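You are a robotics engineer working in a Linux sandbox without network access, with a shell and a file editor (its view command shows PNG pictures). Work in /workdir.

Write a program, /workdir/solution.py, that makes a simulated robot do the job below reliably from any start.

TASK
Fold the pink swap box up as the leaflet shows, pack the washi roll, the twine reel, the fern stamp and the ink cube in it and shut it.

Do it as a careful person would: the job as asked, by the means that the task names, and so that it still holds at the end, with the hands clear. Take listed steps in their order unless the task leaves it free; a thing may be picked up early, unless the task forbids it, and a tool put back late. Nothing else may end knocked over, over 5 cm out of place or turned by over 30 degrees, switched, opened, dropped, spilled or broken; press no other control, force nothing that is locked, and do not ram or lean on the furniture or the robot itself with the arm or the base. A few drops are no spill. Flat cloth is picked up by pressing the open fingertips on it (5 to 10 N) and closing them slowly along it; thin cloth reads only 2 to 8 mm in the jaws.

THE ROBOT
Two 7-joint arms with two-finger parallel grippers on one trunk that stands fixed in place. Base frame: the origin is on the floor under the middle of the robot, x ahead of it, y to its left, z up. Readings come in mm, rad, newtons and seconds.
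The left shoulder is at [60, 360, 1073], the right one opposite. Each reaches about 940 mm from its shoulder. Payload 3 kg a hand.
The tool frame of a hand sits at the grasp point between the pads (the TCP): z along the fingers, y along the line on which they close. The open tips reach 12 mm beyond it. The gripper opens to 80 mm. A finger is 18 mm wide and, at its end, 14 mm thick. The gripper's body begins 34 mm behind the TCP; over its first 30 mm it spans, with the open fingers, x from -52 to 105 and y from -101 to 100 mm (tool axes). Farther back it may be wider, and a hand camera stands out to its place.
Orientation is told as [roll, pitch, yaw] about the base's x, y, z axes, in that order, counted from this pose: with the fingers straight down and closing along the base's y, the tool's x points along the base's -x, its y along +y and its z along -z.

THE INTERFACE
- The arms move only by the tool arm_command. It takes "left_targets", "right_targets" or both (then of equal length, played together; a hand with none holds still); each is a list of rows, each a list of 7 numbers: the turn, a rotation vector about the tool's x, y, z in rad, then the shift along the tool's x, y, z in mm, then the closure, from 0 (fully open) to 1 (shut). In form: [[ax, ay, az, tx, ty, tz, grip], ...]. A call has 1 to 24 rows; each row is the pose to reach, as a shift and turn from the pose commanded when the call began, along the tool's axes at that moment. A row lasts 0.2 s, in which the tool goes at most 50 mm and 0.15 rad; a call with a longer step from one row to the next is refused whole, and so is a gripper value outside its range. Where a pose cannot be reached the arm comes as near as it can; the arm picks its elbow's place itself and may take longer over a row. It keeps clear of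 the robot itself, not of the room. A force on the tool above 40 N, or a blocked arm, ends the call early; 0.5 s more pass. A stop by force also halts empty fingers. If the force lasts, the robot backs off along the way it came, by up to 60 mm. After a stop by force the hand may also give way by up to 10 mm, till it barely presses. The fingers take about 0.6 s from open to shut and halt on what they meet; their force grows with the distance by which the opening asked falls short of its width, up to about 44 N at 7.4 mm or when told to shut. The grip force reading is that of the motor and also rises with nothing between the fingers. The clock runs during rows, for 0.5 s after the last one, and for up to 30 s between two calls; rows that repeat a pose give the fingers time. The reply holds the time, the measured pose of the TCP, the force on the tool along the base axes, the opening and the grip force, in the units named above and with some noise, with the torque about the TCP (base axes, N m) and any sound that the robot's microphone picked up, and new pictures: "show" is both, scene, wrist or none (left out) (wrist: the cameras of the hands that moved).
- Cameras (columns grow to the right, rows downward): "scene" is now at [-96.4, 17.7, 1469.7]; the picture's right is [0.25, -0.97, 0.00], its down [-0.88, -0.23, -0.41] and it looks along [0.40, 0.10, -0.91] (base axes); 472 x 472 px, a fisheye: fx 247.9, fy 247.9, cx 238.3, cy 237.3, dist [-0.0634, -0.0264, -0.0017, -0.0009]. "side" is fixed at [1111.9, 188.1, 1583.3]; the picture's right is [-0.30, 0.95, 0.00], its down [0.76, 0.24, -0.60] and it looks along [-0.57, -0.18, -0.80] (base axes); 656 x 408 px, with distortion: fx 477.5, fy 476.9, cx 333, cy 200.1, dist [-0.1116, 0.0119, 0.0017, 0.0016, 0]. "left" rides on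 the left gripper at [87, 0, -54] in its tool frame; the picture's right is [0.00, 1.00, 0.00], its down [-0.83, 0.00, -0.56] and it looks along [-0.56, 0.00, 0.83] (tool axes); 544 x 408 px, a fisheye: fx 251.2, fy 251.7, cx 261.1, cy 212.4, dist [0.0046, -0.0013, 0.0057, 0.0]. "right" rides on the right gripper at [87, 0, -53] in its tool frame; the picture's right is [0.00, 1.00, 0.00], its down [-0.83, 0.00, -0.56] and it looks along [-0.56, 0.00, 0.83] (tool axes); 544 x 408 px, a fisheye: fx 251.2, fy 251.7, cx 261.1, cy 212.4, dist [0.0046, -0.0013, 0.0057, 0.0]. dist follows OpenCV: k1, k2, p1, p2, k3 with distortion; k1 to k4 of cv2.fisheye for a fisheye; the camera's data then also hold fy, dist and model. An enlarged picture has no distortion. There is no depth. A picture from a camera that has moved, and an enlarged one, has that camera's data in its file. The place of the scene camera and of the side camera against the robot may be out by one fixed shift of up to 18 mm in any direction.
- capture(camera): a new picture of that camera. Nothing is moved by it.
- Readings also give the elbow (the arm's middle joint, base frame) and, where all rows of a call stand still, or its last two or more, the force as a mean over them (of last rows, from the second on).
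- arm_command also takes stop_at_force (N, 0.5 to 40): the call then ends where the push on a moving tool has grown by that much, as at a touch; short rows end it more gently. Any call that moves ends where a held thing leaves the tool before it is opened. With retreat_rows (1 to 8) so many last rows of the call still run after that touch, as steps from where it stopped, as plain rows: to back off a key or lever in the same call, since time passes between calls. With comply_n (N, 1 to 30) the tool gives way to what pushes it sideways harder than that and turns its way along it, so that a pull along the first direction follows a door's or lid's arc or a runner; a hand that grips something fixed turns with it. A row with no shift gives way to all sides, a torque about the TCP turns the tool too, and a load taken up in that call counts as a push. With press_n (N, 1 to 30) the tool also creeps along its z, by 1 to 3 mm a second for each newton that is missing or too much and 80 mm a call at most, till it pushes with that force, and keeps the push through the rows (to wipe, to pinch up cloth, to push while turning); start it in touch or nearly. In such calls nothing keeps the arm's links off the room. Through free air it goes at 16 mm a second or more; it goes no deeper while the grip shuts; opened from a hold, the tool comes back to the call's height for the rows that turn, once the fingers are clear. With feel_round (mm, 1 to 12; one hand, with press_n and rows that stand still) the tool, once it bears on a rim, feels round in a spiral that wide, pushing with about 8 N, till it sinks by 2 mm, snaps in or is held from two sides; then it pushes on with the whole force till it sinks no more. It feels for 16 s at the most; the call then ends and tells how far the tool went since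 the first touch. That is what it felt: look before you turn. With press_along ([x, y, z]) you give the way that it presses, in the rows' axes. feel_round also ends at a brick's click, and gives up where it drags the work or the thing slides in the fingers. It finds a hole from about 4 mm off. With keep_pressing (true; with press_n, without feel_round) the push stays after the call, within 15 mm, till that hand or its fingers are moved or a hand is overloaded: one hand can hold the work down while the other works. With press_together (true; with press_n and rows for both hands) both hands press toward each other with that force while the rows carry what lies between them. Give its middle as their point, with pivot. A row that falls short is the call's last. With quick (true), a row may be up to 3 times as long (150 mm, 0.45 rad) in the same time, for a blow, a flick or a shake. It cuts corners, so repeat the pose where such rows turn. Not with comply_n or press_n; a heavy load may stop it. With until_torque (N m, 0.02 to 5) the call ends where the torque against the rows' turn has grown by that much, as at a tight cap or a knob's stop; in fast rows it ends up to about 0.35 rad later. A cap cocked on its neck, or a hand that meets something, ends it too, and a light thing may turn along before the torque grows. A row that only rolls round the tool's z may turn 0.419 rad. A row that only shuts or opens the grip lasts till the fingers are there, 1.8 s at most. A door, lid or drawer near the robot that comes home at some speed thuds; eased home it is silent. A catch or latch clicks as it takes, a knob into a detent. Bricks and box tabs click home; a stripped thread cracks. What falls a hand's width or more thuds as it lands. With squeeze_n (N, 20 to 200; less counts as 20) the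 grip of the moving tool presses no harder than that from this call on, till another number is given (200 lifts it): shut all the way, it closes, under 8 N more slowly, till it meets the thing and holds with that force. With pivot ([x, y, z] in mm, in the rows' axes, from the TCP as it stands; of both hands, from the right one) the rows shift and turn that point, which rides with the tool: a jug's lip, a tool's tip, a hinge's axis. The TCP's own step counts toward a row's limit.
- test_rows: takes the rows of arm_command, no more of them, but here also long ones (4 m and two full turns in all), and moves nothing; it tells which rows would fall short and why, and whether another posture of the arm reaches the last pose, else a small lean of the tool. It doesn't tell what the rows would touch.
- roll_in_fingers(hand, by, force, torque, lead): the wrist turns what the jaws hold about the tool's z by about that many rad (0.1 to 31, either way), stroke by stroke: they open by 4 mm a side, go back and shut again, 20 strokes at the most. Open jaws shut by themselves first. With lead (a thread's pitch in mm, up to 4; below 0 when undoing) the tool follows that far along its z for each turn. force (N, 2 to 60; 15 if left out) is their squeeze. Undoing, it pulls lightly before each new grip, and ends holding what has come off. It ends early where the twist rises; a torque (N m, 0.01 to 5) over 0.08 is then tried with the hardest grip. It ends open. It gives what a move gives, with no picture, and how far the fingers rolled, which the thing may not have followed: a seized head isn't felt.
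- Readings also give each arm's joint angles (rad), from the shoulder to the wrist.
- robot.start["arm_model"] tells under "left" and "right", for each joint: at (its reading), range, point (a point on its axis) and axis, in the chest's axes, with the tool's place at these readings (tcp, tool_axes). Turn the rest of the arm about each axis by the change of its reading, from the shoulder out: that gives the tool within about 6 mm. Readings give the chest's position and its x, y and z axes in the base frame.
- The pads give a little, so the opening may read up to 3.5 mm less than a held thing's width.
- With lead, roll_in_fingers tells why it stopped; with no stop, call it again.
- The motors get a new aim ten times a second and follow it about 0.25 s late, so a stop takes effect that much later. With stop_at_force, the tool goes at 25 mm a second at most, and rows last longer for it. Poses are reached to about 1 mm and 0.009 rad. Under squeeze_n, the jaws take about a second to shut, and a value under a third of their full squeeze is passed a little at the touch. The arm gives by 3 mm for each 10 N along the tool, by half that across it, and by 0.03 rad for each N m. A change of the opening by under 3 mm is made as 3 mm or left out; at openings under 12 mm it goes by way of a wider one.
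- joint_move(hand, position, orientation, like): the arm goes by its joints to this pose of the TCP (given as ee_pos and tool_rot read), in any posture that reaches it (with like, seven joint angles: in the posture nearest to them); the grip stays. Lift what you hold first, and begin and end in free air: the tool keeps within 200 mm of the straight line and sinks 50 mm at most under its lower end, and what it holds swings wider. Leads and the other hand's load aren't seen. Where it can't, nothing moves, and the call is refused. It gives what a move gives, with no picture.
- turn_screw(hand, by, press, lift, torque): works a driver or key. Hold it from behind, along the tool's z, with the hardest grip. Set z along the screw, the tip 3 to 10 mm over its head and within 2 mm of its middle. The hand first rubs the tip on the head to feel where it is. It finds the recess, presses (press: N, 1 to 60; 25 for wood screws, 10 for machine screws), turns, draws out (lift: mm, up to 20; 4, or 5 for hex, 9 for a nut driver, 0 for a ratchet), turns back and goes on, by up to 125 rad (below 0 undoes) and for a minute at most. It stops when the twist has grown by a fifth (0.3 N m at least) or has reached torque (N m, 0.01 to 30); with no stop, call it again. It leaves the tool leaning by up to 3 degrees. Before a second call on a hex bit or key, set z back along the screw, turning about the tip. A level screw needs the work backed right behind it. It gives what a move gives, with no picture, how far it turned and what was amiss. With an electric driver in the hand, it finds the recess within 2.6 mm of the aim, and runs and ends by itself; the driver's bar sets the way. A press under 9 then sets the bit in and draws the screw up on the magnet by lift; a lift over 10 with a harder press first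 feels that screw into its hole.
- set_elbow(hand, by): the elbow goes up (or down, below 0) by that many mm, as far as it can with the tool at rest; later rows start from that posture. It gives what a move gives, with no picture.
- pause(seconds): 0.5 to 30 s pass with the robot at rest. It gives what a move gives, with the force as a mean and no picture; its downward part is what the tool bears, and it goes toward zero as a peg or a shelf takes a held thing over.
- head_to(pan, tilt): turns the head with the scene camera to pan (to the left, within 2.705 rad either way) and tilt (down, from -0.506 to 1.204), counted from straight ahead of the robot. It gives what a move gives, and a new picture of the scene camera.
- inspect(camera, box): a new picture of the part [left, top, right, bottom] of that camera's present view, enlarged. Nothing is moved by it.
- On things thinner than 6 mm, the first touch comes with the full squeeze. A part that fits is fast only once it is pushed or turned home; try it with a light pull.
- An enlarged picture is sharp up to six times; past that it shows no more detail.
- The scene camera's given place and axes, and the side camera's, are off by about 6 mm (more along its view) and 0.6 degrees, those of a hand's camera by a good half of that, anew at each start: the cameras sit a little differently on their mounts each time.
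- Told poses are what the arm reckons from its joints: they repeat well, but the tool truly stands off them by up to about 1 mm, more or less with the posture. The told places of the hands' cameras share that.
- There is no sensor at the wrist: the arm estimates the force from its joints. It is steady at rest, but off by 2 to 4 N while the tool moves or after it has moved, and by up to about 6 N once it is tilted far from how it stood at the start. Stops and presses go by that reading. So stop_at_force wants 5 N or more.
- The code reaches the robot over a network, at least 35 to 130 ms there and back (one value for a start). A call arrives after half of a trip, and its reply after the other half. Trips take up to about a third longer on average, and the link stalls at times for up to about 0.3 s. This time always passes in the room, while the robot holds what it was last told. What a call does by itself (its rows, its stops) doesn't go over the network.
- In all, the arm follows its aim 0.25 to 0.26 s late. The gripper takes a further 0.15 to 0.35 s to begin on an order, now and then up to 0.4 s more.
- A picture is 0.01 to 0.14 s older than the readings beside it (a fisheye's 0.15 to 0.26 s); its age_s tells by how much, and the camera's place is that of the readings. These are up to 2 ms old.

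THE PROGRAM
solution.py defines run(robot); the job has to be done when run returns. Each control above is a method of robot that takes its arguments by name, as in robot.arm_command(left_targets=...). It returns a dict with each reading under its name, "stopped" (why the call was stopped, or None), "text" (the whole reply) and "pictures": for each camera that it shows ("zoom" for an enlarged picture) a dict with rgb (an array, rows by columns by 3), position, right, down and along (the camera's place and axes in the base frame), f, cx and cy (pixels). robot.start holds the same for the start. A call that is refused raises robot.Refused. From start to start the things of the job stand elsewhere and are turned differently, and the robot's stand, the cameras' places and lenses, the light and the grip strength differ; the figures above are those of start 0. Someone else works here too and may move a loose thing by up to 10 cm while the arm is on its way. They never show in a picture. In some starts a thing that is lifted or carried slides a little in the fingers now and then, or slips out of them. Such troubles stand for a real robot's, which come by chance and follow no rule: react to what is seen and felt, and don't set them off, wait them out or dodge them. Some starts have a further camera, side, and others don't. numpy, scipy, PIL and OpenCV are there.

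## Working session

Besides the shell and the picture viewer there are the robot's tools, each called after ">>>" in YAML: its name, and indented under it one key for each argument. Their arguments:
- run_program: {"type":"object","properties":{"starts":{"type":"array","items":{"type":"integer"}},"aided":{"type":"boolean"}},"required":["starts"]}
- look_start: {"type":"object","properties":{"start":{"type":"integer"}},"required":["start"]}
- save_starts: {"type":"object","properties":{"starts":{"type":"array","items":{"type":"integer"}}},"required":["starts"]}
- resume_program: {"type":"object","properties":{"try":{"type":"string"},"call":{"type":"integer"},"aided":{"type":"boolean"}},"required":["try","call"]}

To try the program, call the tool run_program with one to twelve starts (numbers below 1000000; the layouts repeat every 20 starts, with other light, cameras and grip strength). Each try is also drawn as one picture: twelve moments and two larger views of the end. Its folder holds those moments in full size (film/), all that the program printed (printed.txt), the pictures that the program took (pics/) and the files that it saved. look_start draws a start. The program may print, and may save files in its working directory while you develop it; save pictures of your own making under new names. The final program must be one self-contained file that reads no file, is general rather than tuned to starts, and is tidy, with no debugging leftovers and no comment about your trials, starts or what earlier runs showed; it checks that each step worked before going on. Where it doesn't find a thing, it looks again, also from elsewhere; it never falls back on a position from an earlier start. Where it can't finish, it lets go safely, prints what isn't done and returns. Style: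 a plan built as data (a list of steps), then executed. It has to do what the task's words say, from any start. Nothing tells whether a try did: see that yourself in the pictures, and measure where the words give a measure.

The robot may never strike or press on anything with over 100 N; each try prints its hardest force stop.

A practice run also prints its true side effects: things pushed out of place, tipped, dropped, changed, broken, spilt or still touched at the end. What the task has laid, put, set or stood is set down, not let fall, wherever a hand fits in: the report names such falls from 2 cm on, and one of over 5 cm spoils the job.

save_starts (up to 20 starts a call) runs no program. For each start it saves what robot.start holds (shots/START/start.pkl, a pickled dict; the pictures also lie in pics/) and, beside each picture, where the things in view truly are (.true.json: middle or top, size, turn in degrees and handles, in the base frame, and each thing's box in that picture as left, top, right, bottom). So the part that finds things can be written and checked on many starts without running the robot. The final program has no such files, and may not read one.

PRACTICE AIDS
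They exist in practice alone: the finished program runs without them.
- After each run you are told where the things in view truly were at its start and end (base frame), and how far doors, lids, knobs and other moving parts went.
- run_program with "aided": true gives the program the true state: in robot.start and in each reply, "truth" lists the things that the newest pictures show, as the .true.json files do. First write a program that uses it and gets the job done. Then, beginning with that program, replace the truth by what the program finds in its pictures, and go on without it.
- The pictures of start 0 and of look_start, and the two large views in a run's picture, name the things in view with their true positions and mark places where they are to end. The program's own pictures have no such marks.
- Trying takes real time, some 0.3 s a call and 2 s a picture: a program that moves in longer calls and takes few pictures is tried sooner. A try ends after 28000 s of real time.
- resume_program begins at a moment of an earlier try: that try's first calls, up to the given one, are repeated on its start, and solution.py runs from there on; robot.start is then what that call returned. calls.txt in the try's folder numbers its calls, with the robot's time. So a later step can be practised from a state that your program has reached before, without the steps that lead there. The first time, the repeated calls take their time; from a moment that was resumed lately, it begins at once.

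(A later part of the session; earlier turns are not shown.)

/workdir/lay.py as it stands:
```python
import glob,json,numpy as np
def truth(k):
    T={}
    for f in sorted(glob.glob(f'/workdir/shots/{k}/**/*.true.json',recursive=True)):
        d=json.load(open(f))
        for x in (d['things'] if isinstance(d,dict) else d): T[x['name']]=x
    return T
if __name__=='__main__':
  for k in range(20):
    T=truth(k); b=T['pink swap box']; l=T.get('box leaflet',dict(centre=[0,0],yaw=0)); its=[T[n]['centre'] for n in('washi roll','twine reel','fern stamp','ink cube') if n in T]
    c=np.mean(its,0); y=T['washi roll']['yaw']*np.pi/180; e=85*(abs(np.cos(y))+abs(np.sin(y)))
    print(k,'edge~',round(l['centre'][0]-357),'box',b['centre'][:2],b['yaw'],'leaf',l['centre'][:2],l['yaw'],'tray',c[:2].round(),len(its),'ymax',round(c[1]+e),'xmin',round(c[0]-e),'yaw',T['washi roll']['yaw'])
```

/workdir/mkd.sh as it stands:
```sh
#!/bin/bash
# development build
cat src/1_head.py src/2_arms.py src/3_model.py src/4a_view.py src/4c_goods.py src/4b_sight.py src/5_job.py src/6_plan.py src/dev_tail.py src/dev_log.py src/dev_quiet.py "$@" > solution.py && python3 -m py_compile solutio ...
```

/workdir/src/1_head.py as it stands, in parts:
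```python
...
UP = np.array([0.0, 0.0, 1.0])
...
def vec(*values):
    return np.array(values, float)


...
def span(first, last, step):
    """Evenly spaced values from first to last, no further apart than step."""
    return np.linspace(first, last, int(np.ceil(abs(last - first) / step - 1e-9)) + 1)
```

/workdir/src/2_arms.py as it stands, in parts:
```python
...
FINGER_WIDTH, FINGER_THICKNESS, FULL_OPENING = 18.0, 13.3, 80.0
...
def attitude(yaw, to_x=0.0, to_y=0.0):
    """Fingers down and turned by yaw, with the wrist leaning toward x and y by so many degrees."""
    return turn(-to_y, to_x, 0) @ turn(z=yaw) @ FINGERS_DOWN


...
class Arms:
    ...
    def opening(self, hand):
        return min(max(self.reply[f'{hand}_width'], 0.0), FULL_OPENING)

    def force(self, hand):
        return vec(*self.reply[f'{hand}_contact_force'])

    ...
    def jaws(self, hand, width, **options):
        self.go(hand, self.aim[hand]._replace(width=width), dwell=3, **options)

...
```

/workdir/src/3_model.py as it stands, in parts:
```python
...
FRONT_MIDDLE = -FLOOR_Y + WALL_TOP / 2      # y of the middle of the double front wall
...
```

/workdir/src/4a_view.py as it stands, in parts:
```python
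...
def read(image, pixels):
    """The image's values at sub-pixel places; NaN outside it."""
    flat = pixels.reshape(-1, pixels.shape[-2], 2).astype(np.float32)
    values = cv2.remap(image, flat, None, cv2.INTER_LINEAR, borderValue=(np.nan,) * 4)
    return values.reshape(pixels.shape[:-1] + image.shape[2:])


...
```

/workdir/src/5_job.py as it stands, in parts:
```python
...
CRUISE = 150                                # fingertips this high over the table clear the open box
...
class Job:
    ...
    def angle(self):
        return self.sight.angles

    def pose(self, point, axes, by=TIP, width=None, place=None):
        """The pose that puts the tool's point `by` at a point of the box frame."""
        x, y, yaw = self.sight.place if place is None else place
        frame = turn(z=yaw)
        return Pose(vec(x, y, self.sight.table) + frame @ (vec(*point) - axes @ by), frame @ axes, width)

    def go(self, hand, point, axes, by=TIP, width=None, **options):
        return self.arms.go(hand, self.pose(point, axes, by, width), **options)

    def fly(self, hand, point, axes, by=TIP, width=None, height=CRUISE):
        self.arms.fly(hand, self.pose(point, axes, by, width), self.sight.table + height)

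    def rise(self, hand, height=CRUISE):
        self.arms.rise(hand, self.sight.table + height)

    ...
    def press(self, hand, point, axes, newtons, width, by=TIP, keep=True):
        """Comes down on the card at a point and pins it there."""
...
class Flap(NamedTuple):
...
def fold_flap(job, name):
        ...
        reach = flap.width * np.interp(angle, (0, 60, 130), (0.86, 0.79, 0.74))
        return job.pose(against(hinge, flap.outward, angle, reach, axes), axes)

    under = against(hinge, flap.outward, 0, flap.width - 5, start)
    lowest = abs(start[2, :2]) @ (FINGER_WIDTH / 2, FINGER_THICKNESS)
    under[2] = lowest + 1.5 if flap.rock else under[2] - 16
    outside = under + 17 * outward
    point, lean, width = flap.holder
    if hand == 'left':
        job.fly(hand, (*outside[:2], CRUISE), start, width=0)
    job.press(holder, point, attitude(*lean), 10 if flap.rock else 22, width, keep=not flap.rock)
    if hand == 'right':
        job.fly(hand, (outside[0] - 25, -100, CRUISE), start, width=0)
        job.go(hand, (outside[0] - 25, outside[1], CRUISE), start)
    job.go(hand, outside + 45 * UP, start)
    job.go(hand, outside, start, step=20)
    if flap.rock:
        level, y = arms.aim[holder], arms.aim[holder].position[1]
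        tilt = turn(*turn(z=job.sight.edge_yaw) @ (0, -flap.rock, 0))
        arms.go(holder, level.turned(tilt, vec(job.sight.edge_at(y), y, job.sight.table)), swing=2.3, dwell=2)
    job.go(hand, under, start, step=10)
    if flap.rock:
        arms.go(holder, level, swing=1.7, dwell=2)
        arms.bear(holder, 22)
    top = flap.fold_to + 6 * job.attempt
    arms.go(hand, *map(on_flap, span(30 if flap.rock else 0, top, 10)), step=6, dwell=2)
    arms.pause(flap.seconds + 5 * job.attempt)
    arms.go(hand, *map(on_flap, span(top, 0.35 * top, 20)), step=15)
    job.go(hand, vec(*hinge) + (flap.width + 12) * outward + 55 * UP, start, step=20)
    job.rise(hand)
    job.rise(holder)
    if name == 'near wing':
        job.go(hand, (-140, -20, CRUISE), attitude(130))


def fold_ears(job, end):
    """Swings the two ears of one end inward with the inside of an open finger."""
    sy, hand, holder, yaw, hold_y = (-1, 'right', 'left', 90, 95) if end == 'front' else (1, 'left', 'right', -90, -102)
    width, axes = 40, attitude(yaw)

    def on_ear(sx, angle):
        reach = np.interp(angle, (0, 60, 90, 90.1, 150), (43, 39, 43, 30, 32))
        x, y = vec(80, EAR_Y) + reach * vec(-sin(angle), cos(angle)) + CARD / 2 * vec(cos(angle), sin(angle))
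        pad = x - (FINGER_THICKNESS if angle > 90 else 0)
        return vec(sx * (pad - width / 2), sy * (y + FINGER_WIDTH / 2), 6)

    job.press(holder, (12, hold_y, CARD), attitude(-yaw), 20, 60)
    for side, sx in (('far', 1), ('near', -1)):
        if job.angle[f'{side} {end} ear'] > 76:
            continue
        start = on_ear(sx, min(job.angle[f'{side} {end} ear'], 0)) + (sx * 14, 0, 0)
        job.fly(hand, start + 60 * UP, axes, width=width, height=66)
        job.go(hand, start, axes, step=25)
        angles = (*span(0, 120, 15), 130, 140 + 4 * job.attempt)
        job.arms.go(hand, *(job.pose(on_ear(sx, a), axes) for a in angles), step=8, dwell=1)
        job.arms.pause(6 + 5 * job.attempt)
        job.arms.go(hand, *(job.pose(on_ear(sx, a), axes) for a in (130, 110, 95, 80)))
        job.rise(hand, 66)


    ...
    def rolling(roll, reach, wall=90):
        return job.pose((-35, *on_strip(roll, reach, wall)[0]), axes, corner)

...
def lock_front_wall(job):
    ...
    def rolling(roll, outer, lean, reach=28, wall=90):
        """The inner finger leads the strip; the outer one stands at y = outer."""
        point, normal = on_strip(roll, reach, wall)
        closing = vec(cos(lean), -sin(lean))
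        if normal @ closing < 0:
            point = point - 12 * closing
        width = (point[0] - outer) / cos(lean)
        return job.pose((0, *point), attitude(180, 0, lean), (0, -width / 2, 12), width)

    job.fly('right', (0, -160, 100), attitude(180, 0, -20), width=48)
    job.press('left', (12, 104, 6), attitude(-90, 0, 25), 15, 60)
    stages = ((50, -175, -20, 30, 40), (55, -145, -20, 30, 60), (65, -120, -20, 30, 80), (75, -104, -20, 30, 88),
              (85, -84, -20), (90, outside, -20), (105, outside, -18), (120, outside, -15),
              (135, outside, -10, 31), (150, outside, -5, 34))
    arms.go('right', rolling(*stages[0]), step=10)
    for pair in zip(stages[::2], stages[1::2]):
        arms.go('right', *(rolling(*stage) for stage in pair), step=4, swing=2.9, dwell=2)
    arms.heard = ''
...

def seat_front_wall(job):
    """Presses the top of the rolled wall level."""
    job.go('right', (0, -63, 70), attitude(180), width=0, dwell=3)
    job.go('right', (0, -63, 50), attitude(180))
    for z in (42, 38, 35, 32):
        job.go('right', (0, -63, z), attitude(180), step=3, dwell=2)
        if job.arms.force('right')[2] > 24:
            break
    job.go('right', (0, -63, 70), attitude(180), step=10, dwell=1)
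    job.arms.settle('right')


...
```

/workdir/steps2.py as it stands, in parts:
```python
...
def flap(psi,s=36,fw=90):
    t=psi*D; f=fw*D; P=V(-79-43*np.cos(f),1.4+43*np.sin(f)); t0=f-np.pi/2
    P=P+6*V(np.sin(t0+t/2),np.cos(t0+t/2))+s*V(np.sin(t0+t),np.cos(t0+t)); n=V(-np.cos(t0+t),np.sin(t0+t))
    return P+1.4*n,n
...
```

```bash
cd /workdir; cat runs/056_start123/log.txt; grep -n -A32 "== roll the front" runs/056_start123/trace.txt | cut -c1-150 | head -40
```

```text
0 find the blank and the table
   calib from [20.   5.6  0.9] err [-0.3 -0.5  0. ] z 763.0 [ 3.9  3.5  8.1  0.1  0.1 -0.2] [3.4 0.3 0.7 0.2 0.5 0.4] [-1.9 -0.8 10.4  0.1  0.3 -0.5]
   calib from [-0.3 -0.5  0. ] err [-0.2 -0.2  0.1] z 760.1 [ 3.7  1.9 10.6  0.1  0.1 -0.2] [ 3.  -1.   3.3  0.2  0.4  0.5] [-1.   0.6 12.7  0.1  0.3 -0.5]
51 find the goods
   edge 550.8 0.0
   v2 goods 128 w 0.88 [0.3 0.5] t 0.85 [-0.7  0. ] f 0.87 [0.3 1. ] 1 i 0.83 [-0.7  1. ] 2
   tray_end -34
   v3 [725.8 219.2  -0.9] [ 0.2 -0.1  0.2] fit 0.91 1s 
62 bring the blank to the edge of the table
   v4 [611.  176.2  -2.4] [ 0.4 -0.1  0.1] fit 0.96 1s 
   v5 [595.5 169.7  -1.8] [ 0.2 -0.3 -0. ] fit 0.96 1s 
120 fold the far side up
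   v6 [590.7 171.7   1.5] [ 0.7 -0.3 -0.7] fit 0.97 3s far_side=83 far_front_ear=1(-0) far_back_ear=0(-0)
171 fold the near side up
   v7 [598.  170.6   3.9] [0.  0.7 0.3] fit 0.96 4s near_side=83 near_front_ear=1(-1) near_back_ear=2
226 fold the front ears in
   v8 [599.1 170.6   3.9] [ 0.1 -0.1 -0.4] fit 0.95 4s far_side=71 near_side=71 far_front_ear=81(82) near_front_ear=87(91)
278 fold the back ears in
   v9 [600.6 171.8   4.1] [ 0.6  0.4 -0.3] fit 0.93 4s far_side=73 near_side=71 far_back_ear=88 near_back_ear=93
331 square the sides
   v10 [601.5 172.4   4.1] [ 0.5  0.4 -0.3] fit 0.94 2s far_side=84 near_side=84
363 bring the front to the edge of the table
   v11 [591.1 171.7   0.7] [ 0.1  0.1 -0. ] fit 0.94 1s 
394 raise the front wall
   v12 [592.1 172.    0.6] [ 0.1  0.  -0.1] fit 0.83 3s front_wall=47(48) wall_top=47(40) inner_wall=2(10)
432 roll the front wall over and lock it
   v13 [592.4 171.8   0.5] [ 0.1  0.8 -0. ] fit 0.83 5s front_wall=88(89) wall_top=85(89) inner_wall=90(90) far_side=89 near_side=90 far_front_ear=81(90)
499 bring the lid within reach
   v14 [592.8  71.3  -0.1] [-0.2  0.3 -0.1] fit 0.88 1s far_front_ear=81(90)
523 raise the back wall
   v15 [593.   71.2  -0.4] [0.1 0.2 0.1] fit 0.89 2s back_wall=7 lid=5(6) far_front_ear=81(90)
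580 fold the far wing in
   v16 [592.4  72.4  -0.4] [0.6 0.4 0.1] fit 0.92 3s back_wall=8 lid=5(6) far_front_ear=81(90) far_wing=56(54)
622 fold the tuck in
   v17 [589.7  71.5  -0.8] [ 0.7  0.5 -0.1] fit 0.85 3s back_wall=9 lid=5(6) tuck=98(95) far_front_ear=81(90)
676 fold the near wing in
   v18 [592.   78.1  -0.6] [ 0.2  0.1 -0.1] fit 0.85 4s back_wall=9 lid=4(6) tuck=90(90) far_front_ear=81(90) near_wing=56(55)
717 move the box onto the table
   v19 [633.1  63.8  -0. ] [ 0.1  0.8 -0. ] fit 0.82 2s back_wall=9 lid=5(6) far_front_ear=81(90)
740 pack the washi roll
   v20 goods 0 w 0.91 [-22.7  16.5]
   v21 goods 0 w 0.86 [-1.2 -0.5]
   v22 goods 0 w 0.88 [-0.2  0. ]
   v23 goods 0 w 0.85 [ 1.6 -1.2]
   v24 [633.6  64.2   0. ] [ 0.4  0.2 -0.5] fit 0.83 1s far_front_ear=81(90)
771 pack the twine reel
   v25 goods 0 t 0.85 [-0.7 -2. ]
   v26 goods 0 t 0.70 [-2.9  0.2]
   v27 [633.4  64.1  -0. ] [ 0.3  0.1 -0.5] fit 0.84 1s far_front_ear=81(90)
797 pack the fern stamp
   v28 goods 0 f 0.82 [-1.7  2. ] -0
   v29 goods 0 f 0.75 [-2.1  2.1] 0
   v30 [633.6  64.2   0. ] [-0.4  0.2  0. ] fit 0.83 1s far_front_ear=81(90)
826 pack the ink cube
   v31 goods 0 i 0.85 [-1.2 -2.5] -0
   v32 goods 0 i 0.72 [-1.9  2.2] 0
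   v33 [633.7  64.1   0.1] [-0.3  0.1  0.1] fit 0.83 1s far_front_ear=81(90)
855 move the box between the hands
   v34 [632.  135.9   0.1] [ 0.  -0.1  0.1] fit 0.82 2s back_wall=9 lid=5(7) far_front_ear=81(90)
876 bring the lid over, wings inside
   v35 [636.  134.9  -3.7] [-0.   0.2 -0.1] fit 0.72 5s back_wall=90(91) lid=63(62) far_front_ear=81(90) far_wing=96(86) near_wing=87
   OVERRIDE ['far wing']
931 shut the lid, tuck inside
   stray 104
   v37 [634.9 129.3  -3.9] [-0.1  0.3 -0.3] fit 0.78 3s back_wall=90(91) lid=93(91)
The box is folded, packed and shut.
187:== roll the front wall over and lock it
188-438.9 lock_front_wall:1216 r [  -0.  -159.7  149.6] F[-3.7  0.4  3.7] w47.7 
189-440.1 lock_front_wall:1216 r [  -0.  -159.6   99.5] F[-2.  -1.   3.2] w47.7 
190-441.6 lock_front_wall:1217 l [ 11.5 103.9 149.3] F[-1.  -0.9  0.1] w60.3 
191-442.8 lock_front_wall:1217 l [ 11.8 104.1  59.9] F[-0.2  0.6  0.1] w60.3 
192-444.2 lock_front_wall:1217 l [ 11.7 104.   12.7] F[-0.1  0.4 -0.2] w60.3 
193-445.8 lock_front_wall:1217 l [ 11.7 104.3   7. ] F[-0.3 -0.4  1.6] w60.3 stopped in row 5 (left hand): the force on the tool changed by as much
194-447.7 lock_front_wall:1217 l [ 11.7 104.3   6.7] F[-4.8 -0.7 14.2] w60.3 
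195-449.3 lock_front_wall:1221 r [   0.3 -151.5   51.9] F[-2.4  0.6  2.3] w50.7 
196-452.0 lock_front_wall:1223 r [   0.1 -123.1   60.7] F[-3.3 -1.6  0.6] w47.6 
197-455.6 lock_front_wall:1223 r [ -0.1 -77.1  50.2] F[-1.6 -4.6  3.1] w59.1 
198-457.4 lock_front_wall:1223 r [  0.2 -63.9  46.3] F[-2.9 -2.7  6.6] w36.4 
199-459.1 lock_front_wall:1223 r [  0.4 -64.6  34.1] F[-3.8 -2.2  9.6] w32.8 
200-461.5 lock_front_wall:1223 r [  0.3 -68.4  18.2] F[-3.4  0.   6.5] w23.5 
201-464.5 lock_front_wall:1226 r [  0.3 -71.1  21. ] F[-0.9 -1.4  3.9] w21.0 
202-465.8 lock_front_wall:1226 r [  0.3 -72.6  21.1] F[-1.  -1.2  2.9] w17.5 
203-467.2 lock_front_wall:1226 r [ -0.  -73.3  21.4] F[-0.8  0.6  2.3] w16.0 
204-469.0 lock_front_wall:1226 r [ -0.  -74.5  21.9] F[-0.2  2.3  0.8] w13.2 
205-470.9 lock_front_wall:1226 r [  0.2 -76.6  22.1] F[-1.6  0.2  0.4] w9.4 
206-472.2 lock_front_wall:1228 r [  0.4 -76.7  21.2] F[-2.5 -1.1  5. ] w9.4 
207-473.4 lock_front_wall:1228 r [  0.4 -76.6  21.1] F[-4.  -2.7  8.6] w9.5 
208-474.5 lock_front_wall:1228 r [  0.5 -76.6  20.3] F[-5.4 -3.2 10.9] w9.7 
209-475.7 lock_front_wall:1228 r [  0.6 -76.5  19.3] F[-5.7 -4.3 12.7] w9.7 heard: click, click
210-476.9 lock_front_wall:1231 r [  0.7 -76.9  20.4] F[-1.4  0.6  0.5] w9.7 
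211-478.8 lock_front_wall:1232 r [  0.5 -76.9  20.6] F[-2.7  0.   1. ] w39.6 
212-480.0 lock_front_wall:1233 r [  0.5 -76.7  70. ] F[-2.   0.1  2.4] w39.6 
213-481.3 seat_front_wall:1241 r [  0.  -63.1  69.6] F[-0.8 -0.1 -0.5] w0.0 
214-482.1 seat_front_wall:1242 r [ -0.2 -63.1  50. ] F[-1.8  0.   3.2] w0.0 
215-483.6 seat_front_wall:1244 r [ -0.4 -62.7  46.2] F[-5.1  0.2  9.4] w0.0 
216-485.0 seat_front_wall:1244 r [ -0.3 -62.3  44.8] F[-8.2 -2.9 16.3] w0.0 
217-486.2 seat_front_wall:1244 r [ -0.  -62.2  45.7] F[-9.1 -3.1 21.8] w0.0 
218-487.3 seat_front_wall:1244 r [ -0.  -62.2  44.9] F[-10.9  -4.7  26.8] w0.0 
219-488.9 seat_front_wall:1247 r [ -0.7 -63.1  69.9] F[-0.8  0.5  0.9] w0.0 
```

```bash
cd /workdir; cp -r src /tmp/src_056; python3 - <<'E'
p='src/5_job.py'; s=open(p).read()
old=s[s.index("    job.fly('right', (0, -160, 100), attitude(180, 0, -20), width=48)"):s.index("def seat_front_wall")]
new='''    stages = [(50, -175, -20, 30, 40), (55, -145, -20, 30, 60), (65, -120, -20, 30, 80), (75, -104, -20, 30, 88),
              (85, -84, -20), (90, outside, -20), (105, outside, -18), (120, outside, -15),
              (135, outside, -10, 31), (150, outside, -5, 34)]
    poses = [rolling(*stage) for stage in stages]
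    if job.angle['wall top'] + job.angle['inner wall'] > 75:        # curled so far that the outer finger goes first
        poses[:6] = [job.pose((0, y, 20), attitude(180, 0, -30), (0, FULL_OPENING / 2, 12), FULL_OPENING)
                     for y in (-135, outside)]
    job.fly('right', (0, -160, 100), attitude(180, 0, -20), width=poses[0].width)
    job.press('left', (12, 104, 6), attitude(-90, 0, 25), 15, 60)
    arms.go('right', poses[0], step=10)
    for pair in zip(poses[::2], poses[1::2]):
        arms.go('right', *pair, step=4, swing=2.9, dwell=2)
    for width, z in ((21, 20), (18, 20.5), (15, 21), (12, 22), (8, 22)):
        job.go('right', (0, outside + max(width, 9) / 2, z), down, width=width, step=2, dwell=3)
    locked = push_tabs_home(job)
    arms.jaws('right', 40)
    job.rise('right', 70)
    if locked:
        seat_front_wall(job)
    job.go('right', (-20, -170, 100), attitude(150))


def push_tabs_home(job):
    """Lifts the gripped wall until it closes up, and pushes it down. Returns whether a tab has clicked in."""
    arms, down = job.arms, attitude(180)
    arms.heard = ''
    for _ in range(4):
        for z in (24, 26):
            if arms.opening('right') > 10.8:
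                job.go('right', (0, FRONT_MIDDLE, z), down, step=2, dwell=3)
        for z in span(19, 7, 2):
            job.go('right', (0, FRONT_MIDDLE, z), down, step=2, dwell=2)
            if arms.heard.count('click') >= 2 or arms.force('right')[2] > 26:
                break
        job.go('right', (0, FRONT_MIDDLE, 21), down, step=3, dwell=2)
        if arms.heard.count('click') >= 2:
            break
    return 'click' in arms.heard


'''
s=s.replace(old,new)
old=s[s.index("    if hand == 'left':\n        job.fly(hand, (*outside[:2], CRUISE)"):s.index("    job.go(hand, outside + 45 * UP, start)")]
new='''    waiting = (*outside[:2], CRUISE) if hand == 'left' else (outside[0] - 25, -130, CRUISE)
    job.fly(hand, waiting, start, width=0)
    job.press(holder, point, attitude(*lean), 10 if flap.rock else 22, width, keep=not flap.rock)
    job.go(hand, (waiting[0], outside[1], CRUISE), start)
'''
s=s.replace(old,new)
open(p,'w').write(s)
E
for k in 0 3 4 6 15; do (GAP=45 python3 t2.py $k "near side" "near wing" > /tmp/t2_$k.txt 2>&1 &) ; done; sleep 45; cat /tmp/t2_{0,3,4,6,15}.txt; nproc; cat fake.py | head -70
```

```text
LAYOUT 0 edge 491.0 stations [[531.0, 170.0], [531.0, 170.0], [533.0, 60.0], [573.0, 60.0], [573.0, 130.0]]
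   fold the near side up|fold_flap:1121 right gap (26, body, cam)
   fold the near side up|fold_flap:1125 right gap (42, fore, cam)
   fold the near side up|fold_flap:1126 left gap (44, j6, cam)
   fold the near wing in|fold_flap:1125 right gap (40, j6, cam)
   fold the near wing in|fold_flap:1126 left gap (41, j6, cam)
   time 92
LAYOUT 3 edge 551.0 stations [[591.0, 171.0], [591.0, 171.0], [593.0, 71.0], [633.0, 64.0], [633.0, 136.0]]
   fold the near side up|fold_flap:1121 right gap (26, body, cam)
   fold the near side up|fold_flap:1125 right gap (37, fore, cam)
   fold the near side up|fold_flap:1126 left gap (43, j6, cam)
   fold the near wing in|fold_flap:1109 right gap (44, elbow, wrist)
   fold the near wing in|fold_flap:1125 right gap (35, fore, cam)
   fold the near wing in|fold_flap:1126 left gap (41, j6, cam)
   time 92
LAYOUT 4 edge 451.0 stations [[491.0, 203.0], [491.0, 203.0], [493.0, 103.0], [533.0, 96.0], [533.0, 168.0]]
   fold the near side up|fold_flap:1121 right gap (26, body, cam)
   fold the near side up|fold_flap:1125 right gap (42, fore, cam)
   fold the near side up|fold_flap:1126 left gap (43, j6, cam)
   fold the near wing in|fold_flap:1125 right gap (39, j6, cam)
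   fold the near wing in|fold_flap:1126 left gap (41, j6, cam)
   time 92
LAYOUT 6 edge 351.0 stations [[391.0, 182.0], [473.0, 182.0], [393.0, 82.0], [481.0, 75.0], [481.0, 147.0]]
   fold the near side up|fold_flap:1121 right gap (26, body, cam)
   fold the near side up|fold_flap:1125 right gap (43, j6, cam)
   fold the near side up|fold_flap:1126 left gap (42, j6, cam)
   fold the near wing in|fold_flap:1125 right gap (41, j6, cam)
   fold the near wing in|fold_flap:1126 left gap (41, j6, cam)
   time 92
LAYOUT 15 edge 501 stations [[541.0, 253.0], [541.0, 253.0], [543.0, 153.0], [583.0, 146.0], [583.0, 218.0]]
   fold the near side up|fold_flap:1121 right gap (26, body, cam)
   fold the near side up|fold_flap:1125 right gap (35, fore, cam)
   fold the near side up|fold_flap:1126 left gap (40, j6, cam)
   fold the near wing in|fold_flap:1125 right gap (36, fore, cam)
   fold the near wing in|fold_flap:1126 left gap (41, j6, cam)
   time 92
2
from arm import *
import traceback
class Fake:
    """kinematic stand-in: reports clearances between the arms and to joint limits"""
    def __init__(s,box=(550,170),q=None,verbose=False):
        s.q=q or {h:V(*AM[h]['at']) for h in AM}; s.cmd={h:fk(h,s.q[h])[2:] for h in AM}; s.w={h:80. for h in AM}; s.t=0; s.box=box; s.verbose=verbose
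        s.start=s.reply()
    def reply(s,stopped=None):
        r=dict(stopped=stopped,text='t:',t=s.t,pictures={},truth=[dict(name='pink swap box',centre=[*s.box,761],yaw=0,tilt=0)])
        for h in AM:
            p,R=s.cmd[h]; r[h+'_ee_pos']=p; r[h+'_tool_rot']=Rot.from_matrix(R@R0.T).as_euler('xyz'); r[h+'_width']=s.w[h]; r[h+'_contact_force']=[0,0,0]; r[h+'_joint angles']=s.q[h]; r[h+'_grasp_force']=0
        return r
    def arm_command(s,left_targets=None,right_targets=None,**kw):
        T={h:t for h,t in(('left',left_targets),('right',right_targets)) if t}; c0=dict(s.cmd); worst=(999,); err=0; lim=(9,); stopped=None; low=(999,)
        for i in range(len(next(iter(T.values())))):
            moved=False
            for h in T:
                r=T[h][i]; p,R=c0[h]; new=(p+R@V(*r[3:6]),R@Rot.from_rotvec(r[:3]).as_matrix()); s.w[h]=80*(1-r[6])
                if i and np.allclose(new[0],s.cmd[h][0]) and np.allclose(new[1],s.cmd[h][1]): continue
                moved=True; s.cmd[h]=new
                s.q[h],e=iks(h,*s.cmd[h],s.q[h]); err=max(err,e); rg=V(*AM[h]['range']); m=np.minimum(s.q[h]-rg[:,0],rg[:,1]-s.q[h]); lim=min(lim,(round(float(m.min()),2),h,int(m.argmin())+1))
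                for x in spheres(h,s.q[h],s.w[h]):
                    if x[4]!='finger' and x[0]+x[3]>s.box[0]-40: low=min(low,(round(x[2]-x[3]-760),h,x[4]))
                if 'stop_at_force' in kw and (s.cmd[h][0]+12*s.cmd[h][1][:,2])[2]<763.5: stopped='as much as'
            if moved: worst=min(worst,gap(s.q['left'],s.q['right'],s.w['left'],s.w['right']))
            s.t+=.2
            if stopped: break
        s.t+=.5
        bad=worst[0]<50 or err>2 or lim[0]<0.04 or low[0]<20
        if bad or s.verbose:
            fr=[f for f in traceback.extract_stack() if 'steps' in f.filename or f.filename=='<stdin>'][-1]
            print(f"   {fr.name}:{fr.lineno}",'/'.join(T),'gap',worst,'err',round(err),'lim',lim,'low',low,*(['\n      ',np.round(s.q['left'],2),np.round(s.q['right'],2)] if s.verbose else []))
        return s.reply(stopped)
    def pause(s,seconds): s.t+=seconds; return s.reply()
    def capture(s,camera): return s.reply()
def fakebot(edge,Y=170,**k):
    b=Bot(Fake((edge+40,Y),**k)); b.zoom=lambda *a,**k:None; b.say=lambda *a,**k:None; b.frame(); return b
```

```bash
cd /workdir; python3 - <<'E'
p='src/5_job.py'; s=open(p).read()
old=s[s.index("    waiting = (*outside[:2], CRUISE)"):s.index("    job.go(hand, outside + 45 * UP, start)")]
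new='''    over = vec(outside[0] - (25 if hand == 'right' else 0), outside[1], CRUISE)
    aside = over if hand == 'left' else vec(over[0], -130, CRUISE)
    job.fly(hand, aside, start, width=0)
    job.press(holder, point, attitude(*lean), 10 if flap.rock else 22, width, keep=not flap.rock)
    job.go(hand, over, start)
'''
s=s.replace(old,new)
old=s[s.index("    job.rise(hand)\n    job.rise(holder)\n    if name == 'near wing'"):s.index("def fold_ears")]
new='''    arms.go(hand, job.pose(over, start), job.pose(aside, start))


'''
s=s.replace(old,new)
open(p,'w').write(s)
E
(for k in 0 3 6; do GAP=42 python3 t2.py $k > /tmp/t2_$k.txt 2>&1; done &) ; for k in 13 14 15; do GAP=42 python3 t2.py $k > /tmp/t2_$k.txt 2>&1; done; sleep 5; cat /tmp/t2_{0,3,6,13,14,15}.txt
```

```text
LAYOUT 0 edge 491.0 stations [[531.0, 170.0], [531.0, 170.0], [533.0, 60.0], [573.0, 60.0], [573.0, 130.0]]
   fold the far side up|fold_flap:1122 left gap (27, body, body)
   fold the far side up|fold_flap:1124 left gap (36, body, body)
   fold the near side up|fold_flap:1122 right gap (26, body, cam)
   raise the back wall|raise_back_wall:1284 left gap (36, finger, body)
   raise the back wall|raise_back_wall:1286 left gap (28, finger, body)
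   fold the tuck in|fold_flap:1122 left gap (37, lbox, lbox)
   shut the lid, tuck ins|shut_lid:1471 left/right gap (38, body, lbox)
   time 808
LAYOUT 3 edge 551.0 stations [[591.0, 171.0], [591.0, 171.0], [593.0, 71.0], [633.0, 64.0], [633.0, 136.0]]
   bring the blank to the|drag_blank:1018 left gap (41, body, lbox)
   bring the blank to the|stand_back:907 left gap (29, body, body)
   fold the far side up|fold_flap:1108 left reach (693, left)
   fold the far side up|fold_flap:1110 left reach (693, left)
   fold the far side up|fold_flap:1112 left reach (693, left)
   fold the far side up|fold_flap:1122 left gap (27, body, body)
   fold the far side up|fold_flap:1124 left gap (36, body, body)
   fold the far side up|fold_flap:1126 left reach (693, left)
   fold the near side up|fold_flap:1122 right gap (26, body, cam)
   raise the back wall|raise_back_wall:1284 left gap (36, finger, body)
   raise the back wall|raise_back_wall:1286 left gap (28, finger, body)
   fold the tuck in|fold_flap:1122 left gap (37, lbox, lbox)
   shut the lid, tuck ins|shut_lid:1471 left/right gap (38, body, lbox)
   time 798
LAYOUT 6 edge 351.0 stations [[391.0, 182.0], [473.0, 182.0], [393.0, 82.0], [481.0, 75.0], [481.0, 147.0]]
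   fold the far side up|fold_flap:1122 left gap (27, body, body)
   fold the far side up|fold_flap:1124 left gap (36, body, body)
   fold the near side up|fold_flap:1122 right gap (26, body, cam)
   fold the back ears in|fold_ears:1146 left leaf (20, left, body)
   raise the front wall|raise_front_wall:1193 right gap (35, fore, j6)
   raise the back wall|raise_back_wall:1284 left gap (36, finger, body)
   raise the back wall|raise_back_wall:1286 left gap (28, finger, body)
   fold the tuck in|fold_flap:1122 left gap (37, lbox, lbox)
   shut the lid, tuck ins|shut_lid:1471 left/right gap (38, body, lbox)
   time 892
LAYOUT 13 edge 351.0 stations [[391.0, 170.0], [473.0, 170.0], [393.0, 60.0], [481.0, 60.0], [481.0, 130.0]]
   fold the far side up|fold_flap:1122 left gap (27, body, body)
   fold the far side up|fold_flap:1124 left gap (36, body, body)
   fold the near side up|fold_flap:1122 right gap (26, body, cam)
   fold the back ears in|fold_ears:1146 left leaf (20, left, body)
   raise the front wall|raise_front_wall:1193 right gap (34, fore, j6)
   raise the back wall|raise_back_wall:1284 left gap (36, finger, body)
   raise the back wall|raise_back_wall:1286 left gap (28, finger, body)
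   fold the tuck in|fold_flap:1122 left gap (37, lbox, lbox)
   fold the near wing in|fold_flap:1108 right lim (0.02, right, 4)
   fold the near wing in|fold_flap:1126 right lim (0.03, right, 4)
   shut the lid, tuck ins|shut_lid:1471 left/right gap (38, body, lbox)
   time 891
LAYOUT 14 edge 451 stations [[491.0, 246.0], [491.0, 246.0], [493.0, 146.0], [533.0, 139.0], [533.0, 211.0]]
   fold the far side up|fold_flap:1122 left gap (27, body, body)
   fold the far side up|fold_flap:1124 left gap (36, body, body)
   fold the near side up|fold_flap:1122 right gap (26, body, cam)
   square the sides|square_sides:1160 left gap (38, j6, wrist)
   square the sides|square_sides:1162 left gap (41, j6, wrist)
   square the sides|stand_back:907 left gap (39, j6, wrist)
   raise the back wall|raise_back_wall:1284 left gap (36, finger, body)
   raise the back wall|raise_back_wall:1286 left gap (28, finger, body)
   fold the tuck in|fold_flap:1122 left gap (37, lbox, lbox)
   shut the lid, tuck ins|shut_lid:1471 left/right gap (38, body, lbox)
   time 804
LAYOUT 15 edge 501 stations [[541.0, 253.0], [541.0, 253.0], [543.0, 153.0], [583.0, 146.0], [583.0, 218.0]]
   fold the far side up|fold_flap:1122 left gap (27, body, body)
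   fold the far side up|fold_flap:1124 left gap (36, body, body)
   fold the near side up|fold_flap:1122 right gap (26, body, cam)
   square the sides|square_sides:1160 left gap (38, j6, wrist)
   square the sides|square_sides:1162 left gap (37, j6, wrist)
   square the sides|stand_back:907 left gap (35, j6, wrist)
   raise the back wall|raise_back_wall:1284 left gap (36, finger, body)
   raise the back wall|raise_back_wall:1286 left gap (28, finger, body)
   fold the tuck in|fold_flap:1122 left gap (37, lbox, lbox)
   pack the twine reel|set_down:1347 right reach (693, right)
   shut the lid, tuck ins|shut_lid:1471 left/right gap (38, body, lbox)
   time 802
```

```bash
cd /workdir; ./mkd.sh
```

```text
(no output)
```

>>> run_program:
  starts: [126,135,144,113]
  aided: true

```text
start 126: the program ran to its end; ended at 925 s after 537 calls; force stops 0; side effects: none; picture: runs/057_start126/film.png
truly, at the start (base frame, mm): pink swap box middle [524.0, 225.0, 761.0], turned -1.0 degrees; washi roll middle [458.0, -81.0, 774.0], turned -20.0 degrees; pink swap box inside top [524.0, 227.0, 763.0], turned -1.0 degrees; twine reel middle [533.0, -108.0, 779.0], turned -20.0 degrees; fern stamp middle [431.0, -156.0, 775.0], turned -16.0 degrees; ink cube middle [506.0, -183.0, 774.0], turned -25.0 degrees; pink swap box right side middle [620.0, 224.0, 761.0], turned to 0.0 degrees (shut 90.0, open 0.0); box leaflet middle [715.0, 350.0, 883.0], turned -90.0 degrees; pink swap box front wall middle [523.0, 125.0, 761.0], turned to -0.0 degrees (shut 90.0, open 0.0); pink swap box right front ear middle [618.0, 121.0, 761.0], turned to -0.0 degrees (shut 90.0, open 0.0); pink swap box right back ear middle [621.0, 324.0, 761.0], turned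 to 0.0 degrees (shut 90.0, open 0.0); pink swap box back wall middle [526.0, 326.0, 761.0], turned to -0.0 degrees (shut 90.0, open 0.0); pink swap box wall top middle [522.0, 100.0, 761.0], turned to 0.0 degrees (shut 90.0, open 0.0); pink swap box left side middle [428.0, 227.0, 761.0], turned to 0.0 degrees (shut 90.0, open 0.0); pink swap box inner wall middle [522.0, 75.0, 761.0], turned to 0.0 degrees (shut 90.0, open 0.0); pink swap box left front ear middle [427.0, 124.0, 761.0], turned to -0.0 degrees (shut 90.0, open 0.0)
truly, at the end (base frame, mm): pink swap box middle [398.0, 182.0, 762.0], turned -3.0 degrees; washi roll middle [458.0, -81.0, 774.0], turned -20.0 degrees; pink swap box inside top [398.0, 184.0, 763.0], turned -3.0 degrees; twine reel middle [533.0, -108.0, 779.0], turned -20.0 degrees; fern stamp middle [431.0, -156.0, 775.0], turned -16.0 degrees; ink cube middle [506.0, -183.0, 774.0], turned -25.0 degrees; pink swap box wall top middle [395.0, 106.0, 805.0], turned to 88.0 degrees (shut 90.0, open 0.0); pink swap box right lid wing middle [494.0, 377.0, 762.0], turned to 0.2 degrees (shut 90.0, open 0.0); pink swap box front wall middle [395.0, 103.0, 783.0], turned to 89.3 degrees (shut 90.0, open 0.0); pink swap box inner wall middle [395.0, 110.0, 784.0], turned to 91.0 degrees (shut 90.0, open 0.0); pink swap box right front ear middle [442.0, 104.0, 783.0], turned to 89.5 degrees (shut 90.0, open 0.0); pink swap box left front ear middle [347.0, 108.0, 783.0], turned to 89.5 degrees (shut 90.0, open 0.0); pink swap box lid middle [408.0, 378.0, 761.0], turned to 0.0 degrees (shut 90.0, open 0.0); pink swap box lid flap middle [412.0, 469.0, 762.0], turned to 0.0 degrees (shut 90.0, open 0.0); pink swap box right back ear middle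 [452.0, 255.0, 783.0], turned to 90.1 degrees (shut 90.0, open 0.0); pink swap box back wall middle [403.0, 283.0, 762.0], turned to -0.0 degrees (shut 90.0, open 0.0)
truly, parts that move: pink swap box right side turns from 90 (shut) to 0 (open) degrees: 0 at the start, 0 to 140.3 on the way, 89 at the end; pink swap box front wall turns from 90 (shut) to 0 (open) degrees: -0 at the start, -0 to 90.7 on the way, 89.3 at the end; pink swap box right front ear turns from 90 (shut) to 0 (open) degrees: -0 at the start, -12.5 to 149.6 on the way, 89.5 at the end; pink swap box right back ear turns from 90 (shut) to 0 (open) degrees: 0 at the start, -12.5 to 152.8 on the way, 90.1 at the end; pink swap box back wall turns from 90 (shut) to 0 (open) degrees: -0 at the start, -1.2 to 3.5 on the way, -0 at the end; pink swap box wall top turns from 90 (shut) to 0 (open) degrees: 0 at the start, 0 to 98.1 on the way, 88 at the end; pink swap box left side turns from 90 (shut) to 0 (open) degrees: 0 at the start, 0 to 141.3 on the way, 89 at the end; pink swap box inner wall turns from 90 (shut) to 0 (open) degrees: 0 at the start, 0 to 105.8 on the way, 91 at the end
Trouble in "fold the front ears in": a pose is out of reach
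Trouble in "fold the front ears in": a pose is out of reach
Not done: roll the front wall over and lock it; bring the lid within reach; raise the back wall; keep the lid at the edge of the table; fold the far wing in; fold the tuck in; fold the near wing in; move the box onto the table; pack the washi roll; pack the twine reel; pack the fern stamp; pack the ink cube; move the box between the hands; bring the lid over, wings inside; shut the lid, tuck inside

start 135: the program ran to its end; ended at 994 s after 580 calls; force stops 0; side effects: none; picture: runs/057_start135/film.png
truly, at the start (base frame, mm): pink swap box middle [629.0, 235.0, 761.0], turned 2.0 degrees; washi roll middle [680.0, -1.0, 774.0], turned -92.0 degrees; pink swap box inside top [629.0, 237.0, 763.0], turned 2.0 degrees; twine reel middle [677.0, -81.0, 779.0], turned -92.0 degrees; fern stamp middle [600.0, 2.0, 775.0], turned -88.0 degrees; ink cube middle [597.0, -78.0, 774.0], turned -97.0 degrees; pink swap box left back ear middle [530.0, 332.0, 761.0], turned to 0.0 degrees (shut 90.0, open 0.0); pink swap box back wall middle [625.0, 336.0, 761.0], turned to -0.0 degrees (shut 90.0, open 0.0); pink swap box left side middle [533.0, 232.0, 761.0], turned to 0.0 degrees (shut 90.0, open 0.0); pink swap box left lid wing middle [535.0, 431.0, 761.0], turned to 0.0 degrees (shut 90.0, open 0.0); pink swap box lid middle [621.0, 431.0, 761.0], turned to 0.0 degrees (shut 90.0, open 0.0); pink swap box right back ear middle [720.0, 339.0, 761.0], turned to 0.0 degrees (shut 90.0, open 0.0); pink swap box right side middle [724.0, 239.0, 761.0], turned to 0.0 degrees (shut 90.0, open 0.0); pink swap box left front ear middle [537.0, 129.0, 761.0], turned to -0.0 degrees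 (shut 90.0, open 0.0); pink swap box front wall middle [633.0, 134.0, 761.0], turned to -0.0 degrees (shut 90.0, open 0.0); pink swap box right lid wing middle [707.0, 437.0, 761.0], turned to 0.0 degrees (shut 90.0, open 0.0)
truly, at the end (base frame, mm): pink swap box middle [585.0, 206.0, 761.0], turned -4.0 degrees; washi roll middle [559.0, 245.0, 773.0], turned -31.0 degrees; pink swap box inside top [586.0, 208.0, 763.0], turned -4.0 degrees; twine reel middle [619.0, 242.0, 778.0], turned -162.0 degrees; fern stamp middle [611.0, 179.0, 774.0], turned -4.0 degrees; ink cube middle [555.0, 182.0, 773.0], turned 176.0 degrees; pink swap box wall top middle [580.0, 131.0, 805.0], turned to 84.7 degrees (shut 90.0, open 0.0); pink swap box front wall middle [579.0, 127.0, 783.0], turned to 89.3 degrees (shut 90.0, open 0.0); pink swap box inner wall middle [580.0, 134.0, 784.0], turned to 94.3 degrees (shut 90.0, open 0.0); pink swap box right front ear middle [627.0, 127.0, 783.0], turned to 89.5 degrees (shut 90.0, open 0.0); pink swap box left front ear middle [533.0, 134.0, 783.0], turned to 89.5 degrees (shut 90.0, open 0.0); pink swap box lid flap middle [581.0, 142.0, 782.0], turned to 102.4 degrees (shut 90.0, open 0.0); cream goods tray middle [638.0, -40.0, 766.0], turned -92.0 degrees; pink swap box back wall middle [591.0, 285.0, 783.0], turned to 90.6 degrees (shut 90.0, open 0.0); pink swap box lid middle [586.0, 211.0, 802.0], turned to 91.6 degrees (shut 90.0, open 0.0); pink swap box right back ear middle [641.0, 278.0, 783.0], turned to 90.0 degrees (shut 90.0, open 0.0)
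truly, parts that move: pink swap box left back ear turns from 90 (shut) to 0 (open) degrees: 0 at the start, -9.6 to 155.1 on the way, 90.5 at the end; pink swap box back wall turns from 90 (shut) to 0 (open) degrees: -0 at the start, -1.1 to 90.6 on the way, 90.6 at the end; pink swap box left side turns from 90 (shut) to 0 (open) degrees: 0 at the start, 0 to 139 on the way, 89.3 at the end; pink swap box left lid wing turns from 90 (shut) to 0 (open) degrees: 0 at the start, -0.2 to 110.3 on the way, 87.4 at the end; pink swap box lid turns from 90 (shut) to 0 (open) degrees: 0 at the start, -0.3 to 91.6 on the way, 91.6 at the end; pink swap box right back ear turns from 90 (shut) to 0 (open) degrees: 0 at the start, -13.5 to 152.5 on the way, 90 at the end; pink swap box right side turns from 90 (shut) to 0 (open) degrees: 0 at the start, 0 to 140.8 on the way, 89.3 at the end; pink swap box left front ear turns from 90 (shut) to 0 (open) degrees: -0 at the start, -9.6 to 151.1 on the way, 89.5 at the end
The box is folded, packed and shut.

start 144: the program ran to its end; ended at 1028 s after 591 calls; force stops 0; side effects: none; picture: runs/057_start144/film.png
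truly, at the start (base frame, mm): pink swap box middle [580.0, 232.0, 761.0], turned 25.0 degrees; washi roll middle [595.0, -53.0, 774.0], turned -81.0 degrees; pink swap box inside top [580.0, 234.0, 763.0], turned 25.0 degrees; twine reel middle [608.0, -132.0, 779.0], turned -81.0 degrees; fern stamp middle [516.0, -66.0, 775.0], turned -77.0 degrees; ink cube middle [529.0, -145.0, 774.0], turned -86.0 degrees; pink swap box left side middle [494.0, 192.0, 761.0], turned to 0.0 degrees (shut 90.0, open 0.0); pink swap box left back ear middle [451.0, 282.0, 761.0], turned to 0.0 degrees (shut 90.0, open 0.0); pink swap box back wall middle [538.0, 323.0, 761.0], turned to -0.0 degrees (shut 90.0, open 0.0); cream goods tray middle [562.0, -99.0, 766.0], turned -81.0 degrees; pink swap box left front ear middle [537.0, 98.0, 761.0], turned to -0.0 degrees (shut 90.0, open 0.0); pink swap box front wall middle [623.0, 141.0, 761.0], turned to -0.0 degrees (shut 90.0, open 0.0); pink swap box wall top middle [634.0, 118.0, 761.0], turned to -0.0 degrees (shut 90.0, open 0.0); pink swap box right side middle [667.0, 273.0, 761.0], turned to -0.0 degrees (shut 90.0, open 0.0); pink swap box right back ear middle [624.0, 363.0, 761.0], turned to 0.0 degrees (shut 90.0, open 0.0); pink swap box left lid wing middle [418.0, 376.0, 761.0], turned to 0.0 degrees (shut 90.0, open 0.0)
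truly, at the end (base frame, mm): pink swap box middle [537.0, 161.0, 761.0], turned -4.0 degrees; washi roll middle [510.0, 201.0, 773.0], turned -20.0 degrees; pink swap box inside top [537.0, 163.0, 763.0], turned -4.0 degrees; twine reel middle [570.0, 198.0, 778.0], turned -150.0 degrees; fern stamp middle [564.0, 134.0, 774.0], turned -4.0 degrees; ink cube middle [503.0, 142.0, 773.0], turned -5.0 degrees; pink swap box wall top middle [532.0, 85.0, 805.0], turned to 85.0 degrees (shut 90.0, open 0.0); pink swap box front wall middle [531.0, 82.0, 783.0], turned to 89.3 degrees (shut 90.0, open 0.0); pink swap box inner wall middle [532.0, 89.0, 784.0], turned to 94.0 degrees (shut 90.0, open 0.0); pink swap box right front ear middle [579.0, 82.0, 783.0], turned to 89.5 degrees (shut 90.0, open 0.0); pink swap box lid flap middle [532.0, 94.0, 782.0], turned to 95.1 degrees (shut 90.0, open 0.0); pink swap box left front ear middle [485.0, 89.0, 783.0], turned to 89.5 degrees (shut 90.0, open 0.0); cream goods tray middle [562.0, -99.0, 766.0], turned -81.0 degrees; pink swap box back wall middle [543.0, 240.0, 783.0], turned to 90.6 degrees (shut 90.0, open 0.0); pink swap box lid middle [538.0, 166.0, 802.0], turned to 91.5 degrees (shut 90.0, open 0.0); pink swap box right back ear middle [593.0, 233.0, 783.0], turned to 90.0 degrees (shut 90.0, open 0.0)
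truly, parts that move: pink swap box left side turns from 90 (shut) to 0 (open) degrees: 0 at the start, 0 to 140.8 on the way, 89.3 at the end; pink swap box left back ear turns from 90 (shut) to 0 (open) degrees: 0 at the start, -13.5 to 151.3 on the way, 90 at the end; pink swap box back wall turns from 90 (shut) to 0 (open) degrees: -0 at the start, -1.1 to 90.6 on the way, 90.6 at the end; pink swap box left front ear turns from 90 (shut) to 0 (open) degrees: -0 at the start, -13.5 to 153.7 on the way, 89.5 at the end; pink swap box front wall turns from 90 (shut) to 0 (open) degrees: -0 at the start, -0 to 90.8 on the way, 89.3 at the end; pink swap box wall top turns from 90 (shut) to 0 (open) degrees: -0 at the start, -0 to 98.2 on the way, 85 at the end; pink swap box right side turns from 90 (shut) to 0 (open) degrees: -0 at the start, -0 to 139.9 on the way, 89.3 at the end; pink swap box right back ear turns from 90 (shut) to 0 (open) degrees: 0 at the start, -11.5 to 153.1 on the way, 90 at the end
Trouble in "pack the ink cube": the ink cube is not in the jaws
The box is folded, packed and shut.

start 113: the program ran to its end; ended at 866 s after 479 calls; force stops 0; side effects: none; picture: runs/057_start113/film.png
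truly, at the start (base frame, mm): pink swap box middle [495.0, 162.0, 761.0], turned 5.0 degrees; washi roll middle [521.0, -101.0, 774.0], turned -93.0 degrees; pink swap box inside top [495.0, 164.0, 763.0], turned 5.0 degrees; twine reel middle [517.0, -180.0, 779.0], turned -93.0 degrees; fern stamp middle [441.0, -96.0, 775.0], turned -89.0 degrees; ink cube middle [437.0, -176.0, 774.0], turned -98.0 degrees; box leaflet middle [715.0, 250.0, 883.0], turned -90.0 degrees; pink swap box right back ear middle [581.0, 270.0, 761.0], turned to 0.0 degrees (shut 90.0, open 0.0); pink swap box right side middle [590.0, 171.0, 761.0], turned to 0.0 degrees (shut 90.0, open 0.0); pink swap box back wall middle [486.0, 263.0, 761.0], turned to -0.0 degrees (shut 90.0, open 0.0); pink swap box right lid wing middle [563.0, 368.0, 761.0], turned to 0.0 degrees (shut 90.0, open 0.0); journal cover middle [732.0, -235.0, 799.0], turned to -0.0 degrees (shut 0.0, open 192.0); pink swap box lid middle [477.0, 358.0, 761.0], turned to 0.0 degrees (shut 90.0, open 0.0); pink swap box right front ear middle [599.0, 68.0, 761.0], turned to -0.0 degrees (shut 90.0, open 0.0); cream goods tray middle [479.0, -138.0, 766.0], turned -93.0 degrees; brown junk journal middle [738.0, -242.0, 779.0], turned -102.0 degrees
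truly, at the end (base frame, mm): pink swap box middle [395.0, 92.0, 761.0], turned 1.0 degrees; washi roll middle [521.0, -101.0, 774.0], turned -93.0 degrees; pink swap box inside top [395.0, 94.0, 763.0], turned 1.0 degrees; twine reel middle [517.0, -180.0, 779.0], turned -93.0 degrees; fern stamp middle [441.0, -96.0, 775.0], turned -89.0 degrees; ink cube middle [437.0, -176.0, 774.0], turned -98.0 degrees; pink swap box right lid wing middle [472.0, 286.0, 799.0], turned to 53.8 degrees (shut 90.0, open 0.0); pink swap box lid flap middle [393.0, 352.0, 819.0], turned to 95.2 degrees (shut 90.0, open 0.0); pink swap box wall top middle [396.0, 16.0, 805.0], turned to 87.1 degrees (shut 90.0, open 0.0); pink swap box lid middle [393.0, 286.0, 785.0], turned to 5.9 degrees (shut 90.0, open 0.0); pink swap box front wall middle [396.0, 13.0, 783.0], turned to 89.3 degrees (shut 90.0, open 0.0); pink swap box inner wall middle [396.0, 20.0, 784.0], turned to 92.0 degrees (shut 90.0, open 0.0); cream goods tray middle [479.0, -138.0, 766.0], turned -93.0 degrees; pink swap box left front ear middle [349.0, 16.0, 783.0], turned to 89.5 degrees (shut 90.0, open 0.0); pink swap box right front ear middle [444.0, 17.0, 783.0], turned to 89.5 degrees (shut 90.0, open 0.0); pink swap box right back ear middle [445.0, 169.0, 783.0], turned to 88.6 degrees (shut 90.0, open 0.0)
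truly, parts that move: pink swap box right back ear turns from 90 (shut) to 0 (open) degrees: 0 at the start, -12.8 to 152.1 on the way, 88.6 at the end; pink swap box right side turns from 90 (shut) to 0 (open) degrees: 0 at the start, 0 to 140.5 on the way, 89.1 at the end; pink swap box back wall turns from 90 (shut) to 0 (open) degrees: -0 at the start, -1.1 to 8.1 on the way, 8.1 at the end; pink swap box right lid wing turns from 90 (shut) to 0 (open) degrees: 0 at the start, 0 to 101.3 on the way, 53.8 at the end; journal cover turns from 0 (shut) to 192 (open) degrees: -0 at the start, -0 to -0 on the way, -0 at the end; pink swap box lid turns from 90 (shut) to 0 (open) degrees: 0 at the start, -0.4 to 34.5 on the way, 5.9 at the end; pink swap box right front ear turns from 90 (shut) to 0 (open) degrees: -0 at the start, -12.9 to 151.3 on the way, 89.5 at the end; pink swap box inner wall turns from 90 (shut) to 0 (open) degrees: 0 at the start, 0 to 105.2 on the way, 92 at the end
Trouble in "fold the near wing in": a pose is out of reach
Trouble in "fold the near wing in": a pose is out of reach
Trouble in "fold the near wing in": a pose is out of reach
Not done: fold the near wing in; move the box onto the table; pack the washi roll; pack the twine reel; pack the fern stamp; pack the ink cube; move the box between the hands; bring the lid over, wings inside; shut the lid, tuck inside
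```

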